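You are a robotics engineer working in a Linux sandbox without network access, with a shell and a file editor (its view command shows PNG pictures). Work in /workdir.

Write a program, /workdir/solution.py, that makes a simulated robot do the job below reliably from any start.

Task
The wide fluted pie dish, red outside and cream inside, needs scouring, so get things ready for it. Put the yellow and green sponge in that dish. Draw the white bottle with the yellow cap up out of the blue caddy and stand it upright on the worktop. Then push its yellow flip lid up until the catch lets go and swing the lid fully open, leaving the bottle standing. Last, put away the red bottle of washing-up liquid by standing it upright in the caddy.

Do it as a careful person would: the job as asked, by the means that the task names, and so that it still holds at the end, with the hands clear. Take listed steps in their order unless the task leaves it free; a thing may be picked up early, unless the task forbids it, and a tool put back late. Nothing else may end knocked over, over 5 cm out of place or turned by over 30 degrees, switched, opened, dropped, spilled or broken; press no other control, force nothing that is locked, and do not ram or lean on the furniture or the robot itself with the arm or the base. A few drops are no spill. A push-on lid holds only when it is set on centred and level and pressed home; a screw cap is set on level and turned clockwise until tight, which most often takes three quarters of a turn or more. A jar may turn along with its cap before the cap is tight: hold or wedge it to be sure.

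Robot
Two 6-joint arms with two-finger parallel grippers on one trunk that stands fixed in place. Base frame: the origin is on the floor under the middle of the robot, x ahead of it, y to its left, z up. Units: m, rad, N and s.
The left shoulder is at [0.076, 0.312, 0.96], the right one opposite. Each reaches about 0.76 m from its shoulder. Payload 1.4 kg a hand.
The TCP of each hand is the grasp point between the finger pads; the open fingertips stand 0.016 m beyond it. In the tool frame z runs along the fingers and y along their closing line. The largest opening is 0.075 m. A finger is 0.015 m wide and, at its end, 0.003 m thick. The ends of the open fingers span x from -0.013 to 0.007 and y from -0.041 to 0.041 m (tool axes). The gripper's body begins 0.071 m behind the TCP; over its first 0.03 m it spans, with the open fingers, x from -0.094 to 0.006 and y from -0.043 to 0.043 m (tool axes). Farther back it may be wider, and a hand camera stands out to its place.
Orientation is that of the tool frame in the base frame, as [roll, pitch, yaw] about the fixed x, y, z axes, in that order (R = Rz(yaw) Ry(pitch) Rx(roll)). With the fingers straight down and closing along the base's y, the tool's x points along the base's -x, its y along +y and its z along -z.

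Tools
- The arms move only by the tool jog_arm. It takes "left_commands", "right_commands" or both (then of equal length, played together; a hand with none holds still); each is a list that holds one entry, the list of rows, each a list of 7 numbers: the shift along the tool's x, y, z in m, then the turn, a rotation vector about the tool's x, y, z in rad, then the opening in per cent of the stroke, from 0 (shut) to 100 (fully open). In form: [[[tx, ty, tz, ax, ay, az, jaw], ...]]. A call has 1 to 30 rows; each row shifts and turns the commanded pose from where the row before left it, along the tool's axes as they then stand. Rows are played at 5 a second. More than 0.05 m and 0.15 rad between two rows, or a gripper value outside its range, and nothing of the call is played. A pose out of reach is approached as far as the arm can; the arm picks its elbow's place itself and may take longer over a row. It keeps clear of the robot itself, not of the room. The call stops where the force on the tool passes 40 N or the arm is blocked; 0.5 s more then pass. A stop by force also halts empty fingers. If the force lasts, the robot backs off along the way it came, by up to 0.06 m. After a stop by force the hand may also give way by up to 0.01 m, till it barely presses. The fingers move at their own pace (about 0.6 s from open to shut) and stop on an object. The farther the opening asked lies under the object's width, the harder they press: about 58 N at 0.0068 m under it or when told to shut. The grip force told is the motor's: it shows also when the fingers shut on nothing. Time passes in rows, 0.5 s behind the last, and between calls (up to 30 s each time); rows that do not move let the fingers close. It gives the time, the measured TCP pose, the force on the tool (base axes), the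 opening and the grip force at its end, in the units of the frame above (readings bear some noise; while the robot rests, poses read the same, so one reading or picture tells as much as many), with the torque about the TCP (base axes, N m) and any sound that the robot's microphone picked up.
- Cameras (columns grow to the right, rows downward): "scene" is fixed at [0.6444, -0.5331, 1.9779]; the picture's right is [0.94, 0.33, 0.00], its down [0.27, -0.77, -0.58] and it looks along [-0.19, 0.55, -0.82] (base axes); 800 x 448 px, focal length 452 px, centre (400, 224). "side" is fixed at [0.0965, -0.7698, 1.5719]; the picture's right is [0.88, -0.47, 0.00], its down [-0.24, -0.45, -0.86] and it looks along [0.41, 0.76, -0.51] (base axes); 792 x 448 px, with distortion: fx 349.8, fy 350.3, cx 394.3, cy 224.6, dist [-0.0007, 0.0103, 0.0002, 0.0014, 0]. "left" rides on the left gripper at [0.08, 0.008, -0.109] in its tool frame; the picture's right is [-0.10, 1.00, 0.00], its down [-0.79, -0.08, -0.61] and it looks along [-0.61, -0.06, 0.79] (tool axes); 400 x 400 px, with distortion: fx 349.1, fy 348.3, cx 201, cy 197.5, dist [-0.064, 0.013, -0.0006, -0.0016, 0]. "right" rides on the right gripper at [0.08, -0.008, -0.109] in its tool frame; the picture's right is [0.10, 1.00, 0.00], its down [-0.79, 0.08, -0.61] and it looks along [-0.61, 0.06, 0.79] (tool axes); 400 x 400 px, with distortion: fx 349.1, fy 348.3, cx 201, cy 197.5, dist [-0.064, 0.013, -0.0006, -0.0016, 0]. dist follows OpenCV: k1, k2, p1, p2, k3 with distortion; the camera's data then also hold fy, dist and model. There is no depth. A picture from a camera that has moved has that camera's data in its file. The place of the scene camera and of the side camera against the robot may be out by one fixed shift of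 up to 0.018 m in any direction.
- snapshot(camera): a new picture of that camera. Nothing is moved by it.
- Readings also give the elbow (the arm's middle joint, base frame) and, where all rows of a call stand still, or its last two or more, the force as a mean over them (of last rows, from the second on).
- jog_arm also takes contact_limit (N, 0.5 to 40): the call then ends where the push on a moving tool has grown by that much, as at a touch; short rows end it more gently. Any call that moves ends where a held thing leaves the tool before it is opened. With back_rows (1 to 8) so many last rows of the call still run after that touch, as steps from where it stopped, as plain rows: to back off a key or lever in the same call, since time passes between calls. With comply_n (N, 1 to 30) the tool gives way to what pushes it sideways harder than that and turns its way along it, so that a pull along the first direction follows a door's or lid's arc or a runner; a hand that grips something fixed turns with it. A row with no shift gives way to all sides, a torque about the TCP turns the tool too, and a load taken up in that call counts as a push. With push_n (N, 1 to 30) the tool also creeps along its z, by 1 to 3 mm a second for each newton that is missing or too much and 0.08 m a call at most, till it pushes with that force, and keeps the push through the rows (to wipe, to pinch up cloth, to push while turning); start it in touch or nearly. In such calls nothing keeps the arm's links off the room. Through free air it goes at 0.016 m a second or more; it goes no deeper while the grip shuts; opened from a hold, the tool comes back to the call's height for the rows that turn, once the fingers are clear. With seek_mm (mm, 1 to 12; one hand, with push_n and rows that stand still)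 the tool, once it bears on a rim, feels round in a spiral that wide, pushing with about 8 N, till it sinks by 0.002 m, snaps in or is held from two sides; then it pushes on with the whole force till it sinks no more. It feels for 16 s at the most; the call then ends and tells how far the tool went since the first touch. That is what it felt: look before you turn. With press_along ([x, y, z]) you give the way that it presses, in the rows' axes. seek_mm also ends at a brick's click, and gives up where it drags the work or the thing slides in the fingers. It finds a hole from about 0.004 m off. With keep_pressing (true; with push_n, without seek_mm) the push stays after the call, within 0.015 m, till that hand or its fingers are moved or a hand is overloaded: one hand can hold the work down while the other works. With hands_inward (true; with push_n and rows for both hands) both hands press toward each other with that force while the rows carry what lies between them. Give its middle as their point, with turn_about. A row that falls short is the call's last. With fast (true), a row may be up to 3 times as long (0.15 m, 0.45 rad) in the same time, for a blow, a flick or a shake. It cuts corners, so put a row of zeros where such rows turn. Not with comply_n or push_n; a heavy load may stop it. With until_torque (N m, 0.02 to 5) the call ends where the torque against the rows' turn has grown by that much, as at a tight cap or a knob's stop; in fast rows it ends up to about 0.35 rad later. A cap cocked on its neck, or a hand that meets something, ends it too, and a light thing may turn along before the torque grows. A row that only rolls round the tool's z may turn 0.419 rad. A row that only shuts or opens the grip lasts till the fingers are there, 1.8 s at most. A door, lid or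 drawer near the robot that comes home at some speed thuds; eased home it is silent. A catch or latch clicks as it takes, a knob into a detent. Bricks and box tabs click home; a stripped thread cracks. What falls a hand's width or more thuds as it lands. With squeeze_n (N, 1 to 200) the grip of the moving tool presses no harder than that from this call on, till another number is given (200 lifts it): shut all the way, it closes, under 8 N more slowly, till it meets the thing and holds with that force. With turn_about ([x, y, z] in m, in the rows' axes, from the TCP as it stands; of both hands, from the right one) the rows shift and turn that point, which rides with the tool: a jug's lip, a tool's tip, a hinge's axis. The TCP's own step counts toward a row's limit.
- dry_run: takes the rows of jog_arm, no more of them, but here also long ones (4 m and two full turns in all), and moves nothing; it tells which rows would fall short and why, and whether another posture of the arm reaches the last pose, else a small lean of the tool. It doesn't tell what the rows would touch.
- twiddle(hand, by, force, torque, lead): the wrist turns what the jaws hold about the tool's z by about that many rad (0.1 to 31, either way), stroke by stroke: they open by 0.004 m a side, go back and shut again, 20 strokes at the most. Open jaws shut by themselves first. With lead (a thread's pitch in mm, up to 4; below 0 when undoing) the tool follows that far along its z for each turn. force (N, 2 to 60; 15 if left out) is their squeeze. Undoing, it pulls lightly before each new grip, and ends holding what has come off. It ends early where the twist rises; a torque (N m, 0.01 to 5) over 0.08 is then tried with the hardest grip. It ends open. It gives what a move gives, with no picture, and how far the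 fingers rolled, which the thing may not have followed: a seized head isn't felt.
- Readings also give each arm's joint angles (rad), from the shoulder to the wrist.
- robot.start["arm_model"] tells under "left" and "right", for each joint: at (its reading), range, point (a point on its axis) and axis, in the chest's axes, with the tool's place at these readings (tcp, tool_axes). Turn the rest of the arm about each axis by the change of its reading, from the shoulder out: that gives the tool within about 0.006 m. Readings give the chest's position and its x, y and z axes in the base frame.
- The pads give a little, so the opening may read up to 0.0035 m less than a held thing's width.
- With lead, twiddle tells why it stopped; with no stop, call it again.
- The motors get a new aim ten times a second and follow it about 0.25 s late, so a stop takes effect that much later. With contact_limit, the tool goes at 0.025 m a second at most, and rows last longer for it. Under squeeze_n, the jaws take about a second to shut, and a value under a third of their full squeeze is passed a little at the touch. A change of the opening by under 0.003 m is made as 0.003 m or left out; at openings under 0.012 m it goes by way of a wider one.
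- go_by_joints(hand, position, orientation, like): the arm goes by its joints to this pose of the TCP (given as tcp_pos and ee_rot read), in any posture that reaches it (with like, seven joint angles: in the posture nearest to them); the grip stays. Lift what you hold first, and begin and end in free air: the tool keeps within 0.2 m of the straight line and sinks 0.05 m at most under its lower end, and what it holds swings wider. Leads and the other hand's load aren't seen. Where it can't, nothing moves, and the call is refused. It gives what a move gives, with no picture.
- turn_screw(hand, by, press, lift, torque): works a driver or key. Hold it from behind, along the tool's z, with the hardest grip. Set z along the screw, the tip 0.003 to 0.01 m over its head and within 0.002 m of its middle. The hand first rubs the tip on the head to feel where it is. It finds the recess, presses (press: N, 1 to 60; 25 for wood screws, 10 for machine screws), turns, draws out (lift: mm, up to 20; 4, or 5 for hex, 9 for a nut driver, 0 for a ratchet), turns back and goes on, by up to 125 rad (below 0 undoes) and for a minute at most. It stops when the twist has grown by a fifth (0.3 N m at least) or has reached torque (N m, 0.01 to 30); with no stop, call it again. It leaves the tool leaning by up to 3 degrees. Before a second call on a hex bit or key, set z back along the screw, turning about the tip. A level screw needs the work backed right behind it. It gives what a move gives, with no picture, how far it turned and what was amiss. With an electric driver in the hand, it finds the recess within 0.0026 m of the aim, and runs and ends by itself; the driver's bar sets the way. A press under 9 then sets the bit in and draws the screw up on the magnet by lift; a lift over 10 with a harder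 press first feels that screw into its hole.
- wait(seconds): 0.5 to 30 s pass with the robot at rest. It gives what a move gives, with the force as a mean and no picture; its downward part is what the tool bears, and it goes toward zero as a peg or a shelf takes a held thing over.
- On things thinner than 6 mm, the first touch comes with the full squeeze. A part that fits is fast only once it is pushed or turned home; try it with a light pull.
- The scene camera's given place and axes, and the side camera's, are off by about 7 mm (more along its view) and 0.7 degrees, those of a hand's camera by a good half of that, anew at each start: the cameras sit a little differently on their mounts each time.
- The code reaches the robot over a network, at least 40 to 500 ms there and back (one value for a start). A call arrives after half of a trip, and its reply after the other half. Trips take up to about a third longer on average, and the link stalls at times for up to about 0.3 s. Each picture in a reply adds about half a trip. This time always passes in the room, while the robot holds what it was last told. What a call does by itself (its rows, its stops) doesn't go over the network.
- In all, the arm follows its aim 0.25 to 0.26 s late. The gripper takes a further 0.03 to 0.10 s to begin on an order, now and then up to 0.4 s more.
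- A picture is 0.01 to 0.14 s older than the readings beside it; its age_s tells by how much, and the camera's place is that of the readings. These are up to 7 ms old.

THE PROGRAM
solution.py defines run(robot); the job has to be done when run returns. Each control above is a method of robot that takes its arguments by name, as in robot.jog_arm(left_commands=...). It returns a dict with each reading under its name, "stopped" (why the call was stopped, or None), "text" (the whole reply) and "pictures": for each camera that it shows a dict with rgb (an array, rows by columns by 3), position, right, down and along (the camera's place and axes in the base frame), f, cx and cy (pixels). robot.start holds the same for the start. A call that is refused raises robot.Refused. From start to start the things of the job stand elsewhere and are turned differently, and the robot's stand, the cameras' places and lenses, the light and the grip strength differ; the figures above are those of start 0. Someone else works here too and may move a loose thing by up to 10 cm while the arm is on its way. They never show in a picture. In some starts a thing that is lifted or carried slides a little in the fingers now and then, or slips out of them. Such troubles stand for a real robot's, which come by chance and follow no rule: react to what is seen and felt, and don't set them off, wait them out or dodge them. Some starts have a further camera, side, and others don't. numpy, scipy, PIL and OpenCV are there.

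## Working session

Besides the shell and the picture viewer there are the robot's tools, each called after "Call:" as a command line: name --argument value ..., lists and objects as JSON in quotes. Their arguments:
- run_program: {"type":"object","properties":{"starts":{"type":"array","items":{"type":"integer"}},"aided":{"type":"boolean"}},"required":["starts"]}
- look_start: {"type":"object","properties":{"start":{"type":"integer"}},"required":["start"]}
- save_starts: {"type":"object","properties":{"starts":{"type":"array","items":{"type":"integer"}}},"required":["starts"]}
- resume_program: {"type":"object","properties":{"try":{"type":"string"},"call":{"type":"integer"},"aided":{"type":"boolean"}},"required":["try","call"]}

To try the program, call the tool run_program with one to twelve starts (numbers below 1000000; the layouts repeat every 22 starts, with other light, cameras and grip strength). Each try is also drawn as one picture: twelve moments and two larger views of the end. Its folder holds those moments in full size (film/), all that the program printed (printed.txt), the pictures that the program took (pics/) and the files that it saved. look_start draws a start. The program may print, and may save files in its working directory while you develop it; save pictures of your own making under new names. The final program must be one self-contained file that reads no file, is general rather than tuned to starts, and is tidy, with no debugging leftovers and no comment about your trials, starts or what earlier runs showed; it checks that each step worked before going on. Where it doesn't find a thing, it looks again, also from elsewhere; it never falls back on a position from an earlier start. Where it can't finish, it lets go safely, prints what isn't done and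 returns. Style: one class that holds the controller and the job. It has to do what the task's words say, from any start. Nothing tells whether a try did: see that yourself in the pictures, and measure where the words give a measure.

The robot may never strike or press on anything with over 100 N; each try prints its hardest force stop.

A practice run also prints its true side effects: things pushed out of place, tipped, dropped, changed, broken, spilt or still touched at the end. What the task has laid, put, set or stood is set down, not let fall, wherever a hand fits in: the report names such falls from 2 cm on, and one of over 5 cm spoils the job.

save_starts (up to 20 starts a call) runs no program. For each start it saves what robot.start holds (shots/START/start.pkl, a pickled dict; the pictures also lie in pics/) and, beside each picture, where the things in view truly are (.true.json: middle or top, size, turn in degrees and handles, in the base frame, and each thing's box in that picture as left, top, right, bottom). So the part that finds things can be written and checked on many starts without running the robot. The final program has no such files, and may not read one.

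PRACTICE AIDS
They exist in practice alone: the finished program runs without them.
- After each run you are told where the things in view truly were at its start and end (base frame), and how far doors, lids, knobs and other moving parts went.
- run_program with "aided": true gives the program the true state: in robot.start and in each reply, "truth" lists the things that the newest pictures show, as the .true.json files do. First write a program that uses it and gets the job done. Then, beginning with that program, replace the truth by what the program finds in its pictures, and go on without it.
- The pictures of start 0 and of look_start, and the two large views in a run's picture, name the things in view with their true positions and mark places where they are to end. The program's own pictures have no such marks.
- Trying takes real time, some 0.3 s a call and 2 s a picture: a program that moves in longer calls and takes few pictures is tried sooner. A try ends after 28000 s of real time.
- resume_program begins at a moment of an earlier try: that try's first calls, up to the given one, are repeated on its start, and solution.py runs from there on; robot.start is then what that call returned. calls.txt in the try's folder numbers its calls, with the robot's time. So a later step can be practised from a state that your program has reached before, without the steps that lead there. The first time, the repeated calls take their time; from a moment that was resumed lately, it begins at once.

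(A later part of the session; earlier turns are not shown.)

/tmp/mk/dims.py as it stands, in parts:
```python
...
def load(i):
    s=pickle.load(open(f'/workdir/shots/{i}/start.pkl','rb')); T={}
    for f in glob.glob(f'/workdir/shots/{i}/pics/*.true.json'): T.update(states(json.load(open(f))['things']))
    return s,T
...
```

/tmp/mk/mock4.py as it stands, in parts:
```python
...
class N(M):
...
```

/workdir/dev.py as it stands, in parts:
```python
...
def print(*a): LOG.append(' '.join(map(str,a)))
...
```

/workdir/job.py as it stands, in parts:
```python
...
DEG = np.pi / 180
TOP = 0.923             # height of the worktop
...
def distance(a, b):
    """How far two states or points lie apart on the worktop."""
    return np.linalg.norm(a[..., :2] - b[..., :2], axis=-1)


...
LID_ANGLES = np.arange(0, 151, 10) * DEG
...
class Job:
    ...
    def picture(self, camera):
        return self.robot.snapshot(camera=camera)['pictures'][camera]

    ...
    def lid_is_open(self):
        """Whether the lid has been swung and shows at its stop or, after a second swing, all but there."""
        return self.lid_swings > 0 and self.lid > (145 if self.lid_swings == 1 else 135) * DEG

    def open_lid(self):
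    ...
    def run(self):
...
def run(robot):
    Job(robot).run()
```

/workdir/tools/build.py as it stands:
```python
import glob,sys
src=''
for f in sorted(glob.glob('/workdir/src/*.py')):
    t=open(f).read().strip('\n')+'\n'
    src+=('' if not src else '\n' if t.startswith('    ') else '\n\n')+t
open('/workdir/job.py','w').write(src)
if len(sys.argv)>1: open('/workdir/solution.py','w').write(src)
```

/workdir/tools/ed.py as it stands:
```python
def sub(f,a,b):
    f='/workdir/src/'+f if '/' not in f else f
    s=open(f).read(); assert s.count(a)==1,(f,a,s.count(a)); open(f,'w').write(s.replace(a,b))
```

```bash
cd /workdir && for d in runs/055*; do grep -A6 "swing_lid p=" $d/log.txt | cut -c1-170; echo; done
cat > tools/mock5.py <<'E'
"""mock5.py LO HI: planning on random new layouts; prints dead ends"""
from mock4 import *
def layout(rng):
    while True:
        cx,cy=min(rng.uniform(0.53,0.66),0.6),rng.uniform(0.15,0.33)
        T=dict(caddy=np.array([cx,cy,TOP,-np.pi/2,0,0]),white=np.array([cx-0.059,cy-0.09,TOP+0.004,-np.pi/2,0,0]))
        for n,(x0,x1),(y0,y1) in (('sponge',(0.40,0.49),(-0.355,-0.22)),('red',(0.40,0.515),(-0.56,-0.39)),('dish',(0.64,0.745),(-0.54,-0.33))):
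            T[n]=np.array([rng.uniform(x0,x1),cy+rng.uniform(y0,y1),TOP,rng.uniform(-np.pi,np.pi)*(n!='dish'),0,0])
        if distance(T['sponge'],T['red'])>0.12 and distance(T['red'],T['dish'])>0.185 and distance(T['sponge'],T['dish'])>0.2: return T
def go(seed):
    rng=np.random.default_rng(seed); T=layout(rng)
    m=N(seed%22,T); m.rng=rng; m.random=np.random.default_rng(seed); t=time.time()
    job.print=lambda *a:m.out.append('\n     !!'+' '.join(map(str,a))) if a[0] not in('Next:','The job is done.') else 0
    try: m.run()
    except SystemExit: m.out.append('DEAD '+' '.join(f'{n[0]}{v[[0,1,3]].round(3)}' for n,v in m.W.items()))
    print(seed,f'{time.time()-t:.0f}s',*[o for o in m.out if not o.lstrip('-').isdigit()],flush=True)
if __name__=='__main__':
    for k in (range(int(sys.argv[1]),int(sys.argv[2])) if len(sys.argv)>2 else eval(sys.argv[1])): go(k)
E
cd tools && python3 - <<'E'
from dims import *
for i in range(22):
    st,T=load(i); print(i,*[f"{n[0]}{v[[0,1]].round(3)}{np.degrees(v[3]):5.0f}" for n,v in sorted(T.items())])
E
cat dims.py | head -30
```

```text
[82] 162.5 R open_lid>swing_lid p=(437,-68,1163) hp=42,24 e=(-1,2,7) 0.8d aim=(3,1,-9) w=0.0 gap=0.0
[83] 163.9 R open_lid>swing_lid>line p=(439,-69,1162) hp=42,23 e=(1,1,12) 1.8d aim=(1,-2,-15) w=0.0 gap=0.0
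[84] 166.2 R open_lid>swing_lid>line p=(406,-88,1199) hp=42,25 e=(1,-1,-1) 0.5d aim=(-3,-1,7) w=0.0 gap=0.0
[85] 168.6 R open_lid>swing_lid>line p=(361,-112,1181) hp=42,-0 e=(0,0,3) 0.3d aim=(-2,-1,1) w=0.0 gap=0.0
[86] 170.1 R open_lid>line p=(347,-120,1150) hp=42,-0 e=(-0,-0,2) 0.3d aim=(-1,-0,-0) w=0.0 gap=0.0
[87] sight R white bottle (0.408,-0.085,0.939,-64) reach 0.012 lean [-3.3 -4.1] sup 0.69 lid 150/150.0 offset (-16,49,16) vs true (-8,2,16) -2
[88] 172.8 R open_lid>line p=(319,-134,1158) hp=42,0 e=(-2,1,-0) 0.2d aim=(-0,-1,-2) w=0.0 gap=0.0

[101] 189.7 R open_lid>swing_lid p=(466,-35,1165) hp=52,25 e=(-0,-0,4) 0.2d aim=(1,2,-9) w=0.0 gap=0.0
[102] 191.1 R open_lid>swing_lid>line p=(466,-35,1165) hp=52,24 e=(-0,-0,10) 1.4d aim=(-2,1,-8) w=0.0 gap=0.0
[103] 193.4 R open_lid>swing_lid>line p=(439,-57,1204) hp=52,25 e=(1,1,-1) 0.4d aim=(-4,-2,7) w=0.0 gap=0.0
[104] 195.8 R open_lid>swing_lid>line p=(396,-89,1186) hp=52,-0 e=(-1,1,2) 0.4d aim=(-3,-2,1) w=0.0 gap=0.0
[105] 197.3 R open_lid>line p=(385,-98,1153) hp=52,0 e=(-0,1,-0) 0.4d aim=(-3,-2,2) w=0.0 gap=0.0
[106] sight R white bottle (0.445,-0.054,0.942,-53) reach 0.012 lean [-1.2  2.8] sup 0.66 lid 130/150.0 offset (5,35,19) vs true (-4,0,19) -2
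[107] 201.4 R open_lid>swing_lid>line p=(419,-77,1166) hp=52,12 e=(-0,-1,-2) 0.2d aim=(1,2,0) w=0.0 gap=0.0
[108] 205.9 R open_lid>swing_lid p=(471,-36,1166) hp=52,24 e=(-0,-0,6) 0.9d aim=(2,3,-11) w=0.0 gap=0.0
[109] 207.3 R open_lid>swing_lid>line p=(472,-34,1165) hp=52,23 e=(0,0,11) 1.9d aim=(1,2,-17) w=0.0 gap=0.0
[110] 209.6 R open_lid>swing_lid>line p=(443,-58,1204) hp=52,25 e=(-0,-0,0) 0.6d aim=(-3,-2,7) w=0.0 gap=0.0
[111] 212.0 R open_lid>swing_lid>line p=(401,-90,1183) hp=52,0 e=(-2,-0,0) 0.2d aim=(-1,-1,1) w=0.0 gap=0.0
[112] 213.5 R open_lid>line p=(390,-99,1153) hp=52,0 e=(-1,0,1) 0.0d aim=(-1,-2,1) w=0.0 gap=0.0
[113] sight R white bottle (0.443,-0.055,0.942,-53) reach 0.012 lean [ 1.1 -2.1] sup 0.72 lid 150/150.0 offset (3,34,19) vs true (-7,-1,19) -2
[114] 216.2 R open_lid>line p=(366,-119,1161) hp=52,0 e=(1,0,-1) 0.4d aim=(-2,-1,-2) w=0.0 gap=0.0

[98] 177.1 R open_lid>swing_lid p=(435,-75,1161) hp=43,25 e=(-1,-1,2) 0.2d aim=(2,2,-6) w=0.0 gap=0.0
[99] 178.4 R open_lid>swing_lid>line p=(437,-73,1161) hp=42,24 e=(0,1,7) 1.5d aim=(1,1,-12) w=0.0 gap=0.0
[100] 179.6 R open_lid>swing_lid>line p=(437,-74,1160) hp=42,23 e=(2,0,13) 2.5d aim=(-1,-1,-17) w=0.0 gap=0.0
[101] 181.8 R open_lid>swing_lid>line p=(403,-93,1205) hp=43,25 e=(-1,-1,1) 0.2d aim=(-4,-0,6) w=0.0 gap=0.0
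[102] 184.1 R open_lid>swing_lid>line p=(358,-117,1184) hp=42,-0 e=(-1,-0,2) 0.3d aim=(-2,-0,-1) w=0.0 gap=0.0
[103] 185.5 R open_lid>line p=(344,-123,1153) hp=42,-0 e=(-1,0,1) 0.3d aim=(-1,-1,-1) w=0.0 gap=0.0
[104] sight R white bottle (0.409,-0.090,0.940,-63) reach 0.012 lean [-3.2 -5.3] sup 0.73 lid 150/150.0 offset (-11,22,17) vs true (-8,1,17) -2

0 c[0.561 0.24 ]  -90 d[ 0.662 -0.099]  -92 r[ 0.459 -0.249]  -48 s[ 0.463 -0.034]  122 w[0.502 0.15 ]  -90
1 c[0.6   0.288]  -90 d[ 0.653 -0.165]  -88 r[ 0.421 -0.188]  -99 s[ 0.412 -0.03 ]  133 w[0.541 0.198]  -90
2 c[0.6   0.188]  -90 d[ 0.673 -0.19 ] -123 r[ 0.418 -0.248]  -22 s[ 0.43  -0.088] -104 w[0.541 0.098]  -90
3 c[0.6   0.316]  -90 d[ 0.704 -0.153] -156 r[ 0.405 -0.201]  142 s[ 0.437 -0.038] -177 w[0.541 0.226]  -90
4 c[0.552 0.29 ]  -90 d[ 0.672 -0.093] -162 r[ 0.417 -0.193] -167 s[0.447 0.02 ]  107 w[0.493 0.2  ]  -90
5 c[0.6   0.224]  -90 d[ 0.684 -0.297]  107 r[ 0.429 -0.289]  172 s[ 0.414 -0.078]  163 w[0.541 0.134]  -90
6 c[0.6   0.193]  -90 d[ 0.742 -0.341]  -94 r[ 0.508 -0.249]   34 s[ 0.411 -0.125] -146 w[0.541 0.103]  -90
7 c[0.6   0.291]  -90 d[ 0.705 -0.071]    6 r[ 0.512 -0.247]   93 s[0.408 0.067]  115 w[0.541 0.201]  -90
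8 c[0.6   0.165]  -90 d[ 0.666 -0.339]  -97 r[ 0.427 -0.231]   68 s[ 0.438 -0.108] -113 w[0.541 0.075]  -90
9 c[0.548 0.24 ]  -90 d[ 0.669 -0.247]   93 r[ 0.471 -0.319]   81 s[ 0.432 -0.074] -119 w[0.489 0.15 ]  -90
10 c[0.6   0.217]  -90 d[ 0.713 -0.224]   17 r[ 0.432 -0.241]  -61 s[ 0.479 -0.108]  149 w[0.541 0.127]  -90
11 c[0.6   0.175]  -90 d[ 0.704 -0.288]  -80 r[ 0.506 -0.329] -106 s[ 0.487 -0.106]  112 w[0.541 0.085]  -90
12 c[0.564 0.24 ]  -90 d[ 0.652 -0.14 ] -174 r[ 0.454 -0.269]  164 s[ 0.441 -0.105]  159 w[0.505 0.15 ]  -90
13 c[0.6   0.197]  -90 d[ 0.698 -0.294]   81 r[ 0.461 -0.272] -152 s[ 0.485 -0.076] -159 w[0.541 0.107]  -90
14 c[0.6   0.185]  -90 d[ 0.696 -0.283]   12 r[ 0.397 -0.287]  -70 s[ 0.403 -0.041] -107 w[0.541 0.095]  -90
15 c[0.547 0.04 ]  -90 d[ 0.638 -0.473] -173 r[ 0.432 -0.473] -130 s[ 0.41  -0.259]  119 w[ 0.488 -0.05 ]  -90
16 c[0.567 0.14 ]  -90 d[ 0.665 -0.251]    7 r[ 0.48  -0.261]  -78 s[ 0.441 -0.124] -159 w[0.508 0.05 ]  -90
17 c[0.552 0.19 ]  -90 d[ 0.672 -0.285]  -82 r[ 0.449 -0.294] -122 s[ 0.443 -0.072] -146 w[0.493 0.1  ]  -90
18 c[0.6   0.294]  -90 d[ 0.682 -0.205]   90 r[ 0.416 -0.158] -121 s[ 0.421 -0.024]  -94 w[0.541 0.204]  -90
19 c[0.537 0.24 ]  -90 d[ 0.644 -0.247]    0 r[ 0.467 -0.177]  -92 s[ 0.453 -0.027]   96 w[0.478 0.15 ]  -90
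20 c[0.534 0.34 ]  -90 d[ 0.709 -0.003]   84 r[ 0.43  -0.205] -150 s[0.427 0.017]  131 w[0.475 0.25 ]  -90
21 c[0.6   0.184]  -90 d[ 0.653 -0.323]   85 r[ 0.46  -0.254]   61 s[ 0.41  -0.056]   93 w[0.541 0.094]  -90
import sys,pickle,json,time,glob; sys.path[:0]=['/workdir/tools','/workdir']
from job import *; from mont import mont
np.set_printoptions(precision=4,suppress=True,linewidth=200)
NAMES=dict(dish='pie dish',caddy='carry caddy',white='cream cleaner',red='washing-up liquid')
def states(things):
    d={x['name']:x for x in things}; T={}
    for k,n in NAMES.items():
        if n in d: x=d[n]; T[k]=np.array([*x['centre'][:2],x['foot_top_z'][0],np.radians(x['yaw']),0,0])
    if 'sponge' in d:
        c=np.array(d['sponge']['corners']); e=[c[1]-c[0],c[2]-c[1]]; e=max(e,key=lambda v:np.hypot(v[0],v[1]))
        T['sponge']=np.array([*d['sponge']['centre'][:2],d['sponge']['centre'][2]-0.016,np.arctan2(e[1],e[0]),0,0])
    return T
def load(i):
    s=pickle.load(open(f'/workdir/shots/{i}/start.pkl','rb')); T={}
    for f in glob.glob(f'/workdir/shots/{i}/pics/*.true.json'): T.update(states(json.load(open(f))['things']))
    return s,T
def draw(v,items,sc=1):
    rgb=v.rgb.copy(); rgb[...,0]+=50*(1-v.clear)
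    im=cv2.resize(rgb.clip(0,255).astype(np.uint8),None,fx=sc,fy=sc,interpolation=cv2.INTER_CUBIC)
    for shape,st in items:
        sp,n,_=outline(v,shape,st)
        for u in (project(v,placed(st,sp))+0.5)*sc-0.5: cv2.circle(im,(round(u[0]),round(u[1])),1,(0,255,0),-1)
    return im
```

```bash
cd /workdir && python3 - <<'E'
import sys; sys.path.insert(0,'tools')
from ed import sub
sub('src/z4_steps.py','''        """Whether the lid has been swung and shows at its stop or, after a second swing, all but there."""
        return self.lid_swings > 0 and self.lid > (145 if self.lid_swings == 1 else 135) * DEG
''','''        """Whether the lid has been swung to its stop and shows there. The more often the stop has been felt, the
        more of a difference is put down to the picture."""
        return self.lid_swings > 0 and self.lid > LID_ANGLES[-1] - min(self.lid_swings - 0.5, 2.5) * 10 * DEG
''')
E
tools/devsol.sh; rm -rf /tmp/mk; mkdir /tmp/mk; cp job.py tools/*.py /tmp/mk/; cd /tmp/mk; sed -i "s#sys.path\[:0\]=\['/workdir/tools','/workdir'\]#sys.path[:0]=['/tmp/mk']#" dims.py; export OMP_NUM_THREADS=1; (python3 mock5.py 0 50 > /tmp/m5A.txt 2>&1 &) ; (python3 mock5.py 50 100 > /tmp/m5B.txt 2>&1 &) ; sleep 560; cat /tmp/m5A.txt /tmp/m5B.txt | cut -c1-330
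```

```text
0 22s |sRd(16) @2 c2.4 [ 0.4  -0.15]->[-0.01 -0.  ] |wLw(19) @0 c0.6 [0.54 0.11]->[ 0.44 -0.08] |lid [h130 p2 s14 m32 at 0.43 yaw -62] |rRc(26) @8 c1.0 [ 0.5  -0.26]->[ 0.08 -0.07]
1 37s |rRw+sRd(23) @22 c1.5 [ 0.45 -0.1 ]->[0.59 0.01] |sRd(22) @5 c1.5 [0.41 0.09]->[-0.01 -0.  ] |wLw(28) @0 c0.4 [0.54 0.23]->[ 0.44 -0.11] |lid [h130 p3 s14 m34 at 0.44 yaw -82] |rLc(23) @13 c0.8 [0.6  0.01]->[-0.   -0.06]
2 19s |sRd(24) @5 c0.9 [ 0.47 -0.14]->[-0.01  0.  ] |wLw(17) @0 c0.7 [0.51 0.11]->[ 0.44 -0.12] |lid [h130 p2 s14 m29 at 0.44 yaw -57] |rRc(27) @5 c0.9 [ 0.48 -0.32]->[ 0.07 -0.07]
3 46s |sRd(15) @5 c2.1 [ 0.47 -0.08]->[-0.01 -0.01] |rRw+wRw(14) @17 c0.7 [ 0.45 -0.29]->[ 0.55 -0.13] |wRw(14) @0 c0.7 [0.48 0.1 ]->[ 0.44 -0.29] |lid [h130 p3 s14 m34 at 0.44 yaw -79] |rLc(32) @5 c0.5 [ 0.55 -0.13]->[-0.   -0.06]
4 73s |rRw+sRd(7) @30 c5.1 [ 0.51 -0.17]->[ 0.44 -0.15] |sRd(7) @1 c5.1 [0.47 0.01]->[-0.02 -0.01] |rRw+wLw(19) @17 c0.7 [ 0.44 -0.14]->[ 0.51 -0.22] |wLw(21) @0 c0.6 [0.53 0.14]->[ 0.44 -0.09] |lid [h130 p2 s12 m23 at 0.44 yaw -60] |rRc(21) @14 c1.5 [ 0.51 -0.24]->[ 0.1  -0.06]
5 73s |rRw+sRd(1) @19 c4.5 [ 0.45 -0.25]->[ 0.44 -0.16] |sRd(5) @2 c4.1 [ 0.49 -0.01]->[-0. -0.] |rRw+wLw(18) @17 c0.8 [ 0.44 -0.16]->[ 0.46 -0.31] |wLw(17) @0 c0.8 [0.5  0.14]->[ 0.44 -0.15] |lid [h130 p2 s14 m24 at 0.44 yaw -69] |rLc(23) @14 c0.7 [ 0.54 -0.03]->[-0.   -0.06]
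6 18s |sRd(21) @5 c1.2 [ 0.43 -0.09]->[-0.01 -0.  ] |wLw(20) @0 c0.7 [0.54 0.12]->[ 0.44 -0.06] |lid [h130 p1 s13 m30 at 0.43 yaw -65] |rRc(24) @8 c1.1 [ 0.47 -0.23]->[ 0.08 -0.07]
7 43s |sLw+sRd(16) @22 c2.1 [ 0.47 -0.01]->[ 0.44 -0.  ] |sRd(15) @5 c1.8 [0.44 0.  ]->[-0.  0.] |wLw(29) @0 c0.4 [0.54 0.22]->[ 0.44 -0.09] |lid [h130 p2 s14 m26 at 0.44 yaw -87] |rRw+rLc(33) @31 c0.4 [ 0.5  -0.25]->[0.44 0.05] |rLc(33) @14 c0.3 [0.42 0.04]->[ 0.   -0.06]
8 33s |sLd(7) @13 c3.8 [0.43 0.08]->[-0.02  0.01] |wLw(20) @18 c0.9 [0.51 0.24]->[0.44 0.04] |lid [h130 p2 s13 m22 at 0.43 yaw -57] |rLc(23) @13 c0.7 [ 0.44 -0.16]->[-0.   -0.06]
9 54s |sRd(13) @5 c3.1 [ 0.47 -0.07]->[-0.   -0.01] |rRw+wRw(21) @17 c0.6 [ 0.44 -0.29]->[ 0.56 -0.14] |wRw(20) @0 c0.5 [0.48 0.06]->[ 0.44 -0.27] |lid [h130 p3 s13 m33 at 0.45 yaw -66] |rRc(20) @14 c1.0 [ 0.56 -0.13]->[ 0.03 -0.06]
10 18s |sRd(21) @5 c2.3 [ 0.47 -0.15]->[-0.01  0.  ] |wLw(14) @17 c1.2 [0.54 0.1 ]->[ 0.44 -0.07] |lid [h130 p2 s10 m19 at 0.43 yaw -68] |rLc(23) @13 c1.0 [ 0.42 -0.26]->[-0.   -0.06]
11 16s |sRd(15) @5 c1.8 [ 0.45 -0.11]->[-0. -0.] |wLw(17) @0 c0.6 [0.49 0.15]->[ 0.44 -0.11] |lid [h130 p2 s14 m31 at 0.44 yaw -53] |rRc(26) @5 c1.0 [ 0.51 -0.31]->[ 0.08 -0.07]
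12 71s |rRw+sRd(14) @22 c1.9 [ 0.5  -0.18]->[ 0.49 -0.06] |sRd(14) @5 c1.9 [0.41 0.08]->[-0.01 -0.  ] |rRw+wLw(25) @17 c0.4 [ 0.47 -0.08]->[ 0.51 -0.21] |wLw(28) @0 c0.4 [0.54 0.22]->[ 0.44 -0.09] |lid [h130 p3 s14 m34 at 0.45 yaw -78] |rRw+rLc(33) @31 c0.5 [ 0.55 -0.22]->[0.44 0.05] |rLc(32) @14 c0.4 [0.45 0.04]->[-0.   -0.06]
13 29s |sRd(7) @5 c3.9 [ 0.47 -0.02]->[-0.03 -0.  ] |wLw(22) @0 c0.5 [0.54 0.21]->[0.44 0.02] |lid [h130 p2 s14 m28 at 0.45 yaw -61] |rLc(23) @13 c0.8 [ 0.51 -0.15]->[-0.   -0.06]
50 24s |sRd(19) @5 c1.5 [0.45 0.08]->[-0.  0.] |wLw(24) @0 c0.4 [0.54 0.21]->[ 0.44 -0.03] |lid [h130 p3 s14 m33 at 0.42 yaw -69] |rLc(21) @4 c1.0 [ 0.47 -0.25]->[ 0.   -0.07]
51 25s |sRd(22) @5 c1.2 [ 0.47 -0.12]->[-0.01  0.  ] |wLw(21) @0 c0.7 [0.54 0.09]->[ 0.44 -0.11] |lid [h130 p5 s14 m17 at 0.45 yaw -68] |rRc(20) @14 c1.3 [ 0.42 -0.31]->[ 0.07 -0.06]
52 24s |sRd(22) @5 c1.0 [ 0.45 -0.1 ]->[-0.01 -0.  ] |wLw(22) @0 c0.5 [0.54 0.16]->[ 0.44 -0.08] |lid [h130 p4 s14 m23 at 0.45 yaw -73] |rRc(22) @5 c1.7 [ 0.51 -0.24]->[ 0.11 -0.07]
53 45s |rRw+sRd(9) @22 c2.9 [ 0.48 -0.14]->[ 0.52 -0.06] |sRd(9) @5 c2.9 [0.43 0.05]->[-0.01 -0.  ] |wLw(18) @0 c0.7 [0.47 0.19]->[ 0.44 -0.16] |lid [h130 p2 s14 m28 at 0.43 yaw -75] |rLc(33) @14 c0.4 [ 0.53 -0.04]->[ 0.   -0.06]
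54 33s |rRw+sRd(12) @22 c2.3 [ 0.45 -0.2 ]->[ 0.52 -0.25] |sRd(12) @5 c2.3 [ 0.41 -0.03]->[-0.01 -0.  ] |wLw(18) @0 c0.6 [0.5  0.15]->[ 0.44 -0.09] |lid [h130 p2 s12 m24 at 0.45 yaw -54] |rRc(23) @5 c1.5 [ 0.51 -0.25]->[ 0.11 -0.06]
55 18s |sRd(20) @5 c1.4 [ 0.43 -0.19]->[-0.  0.] |wLw(19) @0 c0.7 [0.54 0.07]->[ 0.44 -0.13] |lid [h130 p2 s14 m32 at 0.43 yaw -63] |rRc(23) @14 c1.1 [ 0.47 -0.32]->[ 0.05 -0.06]
56 57s |rRw+sRd(22) @22 c1.3 [ 0.43 -0.3 ]->[ 0.44 -0.39] |sRd(23) @5 c1.2 [ 0.49 -0.1 ]->[-0. -0.] |wLw(12) @18 c1.4 [0.54 0.06]->[ 0.44 -0.11] |lid [h130 p4 s13 m18 at 0.43 yaw -77] |rRc(20) @14 c1.2 [ 0.48 -0.24]->[ 0.05 -0.06]
57 32s |rRw+sRd(24) @22 c1.3 [ 0.42 -0.25]->[ 0.6  -0.03] |sRd(24) @5 c1.2 [ 0.48 -0.07]->[-0.01 -0.  ] |wLw(24) @0 c0.5 [0.54 0.14]->[ 0.44 -0.15] |lid [h130 p3 s14 m31 at 0.44 yaw -79] |rLc(23) @14 c0.8 [ 0.59 -0.03]->[ 0.   -0.06]
58 19s |sLd(8) @13 c2.9 [ 0.42 -0.02]->[-0.02  0.01] |wLw(20) @18 c0.8 [0.51 0.22]->[0.44 0.01] |lid [h130 p4 s13 m18 at 0.44 yaw -61] |rLc(33) @14 c0.4 [ 0.42 -0.2 ]->[ 0.   -0.06]
59 20s |sRd(24) @5 c1.1 [ 0.41 -0.01]->[-0.01 -0.  ] |wLw(25) @0 c0.5 [0.54 0.21]->[ 0.44 -0.03] |lid [h130 p2 s14 m32 at 0.43 yaw -72] |rLc(27) @5 c0.7 [ 0.42 -0.26]->[-0.   -0.07]
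60 48s |sRd(21) @0 c2.1 [ 0.4  -0.07]->[-0.01 -0.  ] |rRw+wRw(16) @17 c0.7 [ 0.46 -0.24]->[ 0.55 -0.13] |wRw(16) @0 c0.7 [0.51 0.06]->[ 0.44 -0.14] |lid [h130 p3 s14 m18 at 0.45 yaw -55] |rRc(24) @5 c0.9 [ 0.48 -0.37]->[ 0.04 -0.07]
61 21s |sRd(14) @5 c1.9 [0.41 0.04]->[-0.01 -0.  ] |wLw(23) @0 c0.4 [0.54 0.18]->[ 0.44 -0.06] |lid [h130 p3 s14 m33 at 0.44 yaw -67] |rLc(10) @4 c1.7 [ 0.48 -0.28]->[ 0.   -0.07]
62 23s |sRd(20) @5 c2.2 [ 0.47 -0.03]->[-0. -0.] |wLw(23) @0 c0.5 [0.54 0.19]->[ 0.44 -0.03] |lid [h130 p2 s12 m25 at 0.45 yaw -66] |rLc(23) @13 c1.2 [ 0.51 -0.19]->[-0.   -0.06]
63 38s |rRw+sRd(15) @22 c1.8 [ 0.42 -0.17]->[ 0.51 -0.19] |sRd(15) @5 c1.8 [0.42 0.04]->[-0. -0.] |wLw(25) @0 c0.4 [0.54 0.24]->[ 0.44 -0.  ] |lid [h130 p3 s14 m34 at 0.44 yaw -67] |rLc(26) @4 c0.8 [ 0.52 -0.19]->[-0.   -0.07]
64 18s |sRd(17) @5 c1.7 [0.4  0.05]->[ 0.   -0.01] |wLw(17) @17 c1.0 [0.54 0.18]->[0.44 0.01] |lid [h130 p5 s12 m18 at 0.45 yaw -70] |rLc(33) @14 c0.4 [ 0.46 -0.15]->[-0.   -0.06]
65 17s |sRd(14) @7 c1.4 [ 0.43 -0.08]->[-0.   -0.01] |wLw(17) @19 c0.9 [0.48 0.15]->[ 0.44 -0.09] |lid [h130 p5 s13 m20 at 0.44 yaw -62] |rRc(29) @14 c1.1 [ 0.47 -0.27]->[ 0.1  -0.06]
66 17s |sRd(21) @5 c1.3 [0.41 0.  ]->[-0.01 -0.  ] |wLw(23) @0 c0.4 [0.54 0.18]->[ 0.44 -0.05] |lid [h130 p3 s14 m34 at 0.43 yaw -69] |rRc(18) @5 c2.1 [ 0.5  -0.27]->[ 0.11 -0.07]
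67 17s |sRd(25) @5 c0.8 [ 0.45 -0.14]->[-0.01 -0.  ] |wLw(18) @0 c0.8 [0.52 0.08]->[ 0.44 -0.12] |lid [h130 p1 s13 m32 at 0.43 yaw -51] |rRc(25) @14 c1.0 [ 0.45 -0.33]->[ 0.07 -0.06]
68 33s |rRw+sRd(22) @22 c1.2 [ 0.48 -0.24]->[ 0.44 -0.13] |sRd(22) @5 c1.2 [0.46 0.03]->[-0. -0.] |wLw(27) @0 c0.4 [0.53 0.21]->[ 0.44 -0.12] |lid [h130 p3 s14 m34 at 0.45 yaw -77] |rLc(28) @5 c0.5 [ 0.58 -0.  ]->[-0.   -0.06]
```

```bash
cd /workdir && cat tools/slips.py; python3 tools/slips.py 2>&1 | tail -60 | cut -c1-220
```

```text
import pickle,glob,os,numpy as np
for d in sorted(glob.glob('/workdir/runs/0*')):
    if not os.path.exists(d+'/log.pkl'): continue
    L=pickle.load(open(d+'/log.pkl','rb')); T={}; prev=None
    if not L or len(L[0])!=2: continue
    for i,(n,r) in enumerate(L):
        t=r.get('truth'); t=(t['things'] if isinstance(t,dict) else t) or []
        old=dict(T)
        for x in t: T[x['name']]=x
        if r.get('stopped') and 'left the tool' in r['stopped']:
            h='left' if 'left hand' in r['stopped'] else 'right'
            p=np.array(r[h+'_tcp_pos']); nm=min([k for k in T if k in('sponge','cream cleaner','washing-up liquid')],key=lambda k:np.linalg.norm(np.array(old.get(k,T[k])['centre'])[:2]-p[:2]),default=None)
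            later=dict(T)
            for _,r2 in L[i+1:i+5]:
                t2=r2.get('truth'); t2=(t2['things'] if isinstance(t2,dict) else t2) or []
                for x in t2: later[x['name']]=x
            pr=[q for _,q in L[:i] if h+'_tcp_pos' in q][-1]
            print(os.path.basename(d),n,h,nm,'tcp',pr[h+'_tcp_pos'],'->',p,*( [old[nm]['centre'],later[nm]['centre'],later[nm].get('tilt')] if nm in old else []))
021_start14 19 right washing-up liquid tcp [0.4037, -0.2874, 1.1332] -> [ 0.4072 -0.2888  1.1941] [0.395, -0.286, 1.054] [0.399, -0.291, 1.035] 0
021_start14 72 left cream cleaner tcp [0.5437, 0.095, 1.1285] -> [0.5372 0.0971 1.2279] [0.542, 0.095, 1.03] [0.537, 0.104, 1.03] 0
021_start14 136 left washing-up liquid tcp [0.5575, -0.1116, 1.1473] -> [ 0.5545 -0.1081  1.234 ] [0.554, -0.108, 1.053] [0.464, -0.218, 0.948] 90
022_start6 44 left cream cleaner tcp [0.5484, 0.1042, 1.1131] -> [0.5551 0.103  1.1947] [0.541, 0.103, 1.03] [0.531, 0.109, 1.03] 0
033_start14 59 left cream cleaner tcp [0.5433, 0.0978, 1.1263] -> [0.5458 0.099  1.21  ] [0.543, 0.096, 1.03] [0.547, 0.098, 1.03] 0
033_start18 57 left cream cleaner tcp [0.5444, 0.2029, 1.161] -> [0.5491 0.2023 1.1955] [0.543, 0.204, 1.031] [0.542, 0.204, 1.03] 0
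033_start18 73 left cream cleaner tcp [0.5455, 0.2029, 1.1243] -> [0.5486 0.2008 1.1975] [0.542, 0.204, 1.03] [0.535, 0.204, 1.03] 0
033_start18 89 left cream cleaner tcp [0.5364, 0.2032, 1.1214] -> [0.5433 0.2018 1.1926] [0.535, 0.204, 1.03] [0.538, 0.204, 1.03] 0
035_start28 38 left cream cleaner tcp [0.551, 0.105, 1.11] -> [0.5507 0.1054 1.2   ] [0.542, 0.103, 1.03] [0.542, 0.103, 1.03] 0
035_start28 57 left cream cleaner tcp [0.5465, 0.1051, 1.128] -> [0.5523 0.1036 1.2639] [0.536, 0.106, 1.044] [0.539, 0.108, 1.03] 0
035_start29 128 right washing-up liquid tcp [0.553, -0.2581, 1.1404] -> [ 0.5605 -0.2587  1.1671] [0.546, -0.261, 1.044] [0.549, -0.261, 1.035] 0
035_start30 38 right washing-up liquid tcp [0.4363, -0.2233, 1.1196] -> [ 0.4394 -0.222   1.1728] [0.426, -0.23, 1.036] [0.418, -0.228, 1.035] 0
035_start30 57 right washing-up liquid tcp [0.4376, -0.2166, 1.1236] -> [ 0.4427 -0.217   1.185 ] [0.418, -0.227, 1.036] [0.41, -0.229, 1.035] 0
038_start41 21 right washing-up liquid tcp [0.4763, -0.1763, 1.1805] -> [ 0.4743 -0.1765  1.1937] [0.467, -0.179, 1.036] [0.468, -0.176, 1.035] 0
047_start63 20 right washing-up liquid tcp [0.4728, -0.1767, 1.1263] -> [ 0.471  -0.177   1.1943] [0.467, -0.177, 1.036] [0.463, -0.178, 1.035] 0
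048_start64 133 left washing-up liquid tcp [0.4298, -0.1995, 1.1463] -> [ 0.4241 -0.1929  1.2281] [0.429, -0.206, 1.049] [0.425, -0.203, 1.035] 0
048_start64 151 left washing-up liquid tcp [0.427, -0.1997, 1.126] -> [ 0.4294 -0.2017  1.1891] [0.424, -0.204, 1.036] [0.429, -0.196, 1.035] 0
048_start65 162 right washing-up liquid tcp [0.5856, -0.0973, 1.1522] -> [ 0.5936 -0.1221  1.267 ] [0.575, -0.103, 1.076] [0.709, -0.163, 0.948] 90
052_start108 41 left cream cleaner tcp [0.4825, 0.2466, 1.1893] -> [0.4817 0.2471 1.199 ] [0.469, 0.247, 1.03] [0.469, 0.247, 1.03] 0
055_start56 44 left cream cleaner tcp [0.5009, 0.1498, 1.1312] -> [0.502  0.1512 1.2147] [0.506, 0.15, 1.03] [0.501, 0.152, 1.03] 0
055_start72 41 left cream cleaner tcp [0.5506, 0.1029, 1.1824] -> [0.5495 0.104  1.2089] [0.539, 0.104, 1.03] [0.539, 0.104, 1.03] 0
```

```bash
cd /workdir && cat > /tmp/nud.py <<'E'
import pickle,glob,os,numpy as np
cnt=0
for d in sorted(glob.glob('/workdir/runs/0*')):
    if not os.path.exists(d+'/log.pkl'): continue
    try: L=pickle.load(open(d+'/log.pkl','rb'))
    except Exception: continue
    if not L or len(L[0])!=2: continue
    T={}; near={}; got=False
    for n,r in L:
        for h in ('left','right'):
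            if h+'_tcp_pos' in r:
                for k,x in T.items(): near[k]=min(near.get(k,9),np.linalg.norm(np.array(r[h+'_tcp_pos'][:2])-x['centre'][:2]))
        t=r.get('truth'); t=(t['things'] if isinstance(t,dict) else t) or []
        for x in t:
            if 'centre' not in x: continue
            got=True; k=x['name']
            if k in T and np.linalg.norm(np.subtract(x['centre'],T[k]['centre']))>0.012:
                if near.get(k,9)>0.05 and k not in touched.get(d,()): print(os.path.basename(d),n,k,T[k]['centre'],x['centre'],round(near.get(k,9),3))
                touched.setdefault(d,set()).add(k)
            T[k]=x
        touched=globals().setdefault('touched',{})
    cnt+=got
print(cnt)
E
python3 /tmp/nud.py; grep -c . /tmp/m5A.txt /tmp/m5B.txt; grep -B1 -A3 '!!' /tmp/m5?.txt | cut -c1-400
```

```text
033_start19 100 carry caddy [0.537, 0.24, 1.028] [0.539, 0.258, 1.028] 0.11
048_start70 66 cream cleaner flip lid [0.493, 0.2, 1.137] [0.513, 0.2, 1.138] 0.05
111
/tmp/m5A.txt:14
/tmp/m5B.txt:21
```

```bash
sleep 575; grep -c . /tmp/m5A.txt /tmp/m5B.txt; grep -B1 -A3 '!!' /tmp/m5?.txt | cut -c1-400
```

```text
/tmp/m5A.txt:37
/tmp/m5B.txt:40
```

```bash
sleep 570; grep -c . /tmp/m5A.txt /tmp/m5B.txt; grep -B1 -A3 '!!' /tmp/m5?.txt | cut -c1-400
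```

```text
/tmp/m5A.txt:50
/tmp/m5B.txt:50
```

```bash
cd /workdir && python3 - <<'E'
import sys; sys.path.insert(0,'tools')
from ed import sub
sub('src/z4_steps.py','self.lid > LID_ANGLES[-1] - min(self.lid_swings - 0.5, 2.5) * 10 * DEG','self.lid > max(155 - 10 * self.lid_swings, 125) * DEG')
E
python3 tools/build.py x; diff solution.py solution_v53.py; awk 'length>120' solution.py | wc -l; python3 -m pyflakes solution.py 2>&1 | head; grep -n "open(\|import \|print(" solution.py; grep -n -i "start [0-9]\|trial\|debug\|todo\|run [0-9]" solution.py
```

```text
786c786
<         self.lid_pushes = self.lid_swings = 0
---
>         self.lid_pushes, self.lid_swung = 0, False
1391,1393c1391
<         """Whether the lid has been swung to its stop and shows there. The more often the stop has been felt, the
<         more of a difference is put down to the picture."""
<         return self.lid_swings > 0 and self.lid > max(155 - 10 * self.lid_swings, 125) * DEG
---
>         return self.lid_swung and self.lid > 135 * DEG
1442c1440
<         """Reach under the raised lid and follow its arc until its stop holds the fingers back."""
---
>         """Reach under the raised lid and follow its arc to a little past its stop."""
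1447,1450c1445
<         for angle in (178 * DEG, 191 * DEG):
<             if self.miss('right')[2] < 0.009:
<                 self.line('right', touch(*lid_arc(angle)), force=np.zeros(3))
<         self.lid_swings += 1
---
>         self.lid_swung = True
0
python3.13: No module named pyflakes
7:from functools import lru_cache
8:from types import SimpleNamespace
10:import cv2
11:import numpy as np
12:from scipy.spatial.transform import Rotation
1390:    def lid_is_open(self):
1413:            if self.lid_is_open():
1474:            ('open the flip lid', self.open_lid, self.lid_is_open()),
1489:            print('Next:', text)
1515:            print('Trouble:', trouble)
1527:        print('Not done: ' + '; '.join(steps) if steps else 'The job is done.')
101:    trials = np.vstack([(low + high) / 2, random.uniform(low, high, (5 * size, len(low)))])
102:    costs = cost(trials)
105:        base, plus, minus = trials[keep][random.integers(20, size=(3, size))]
108:        trials, costs = np.vstack([trials[keep], new]), np.r_[costs[keep], cost(new)]
109:    return trials[costs.argmin()], costs.min()
```

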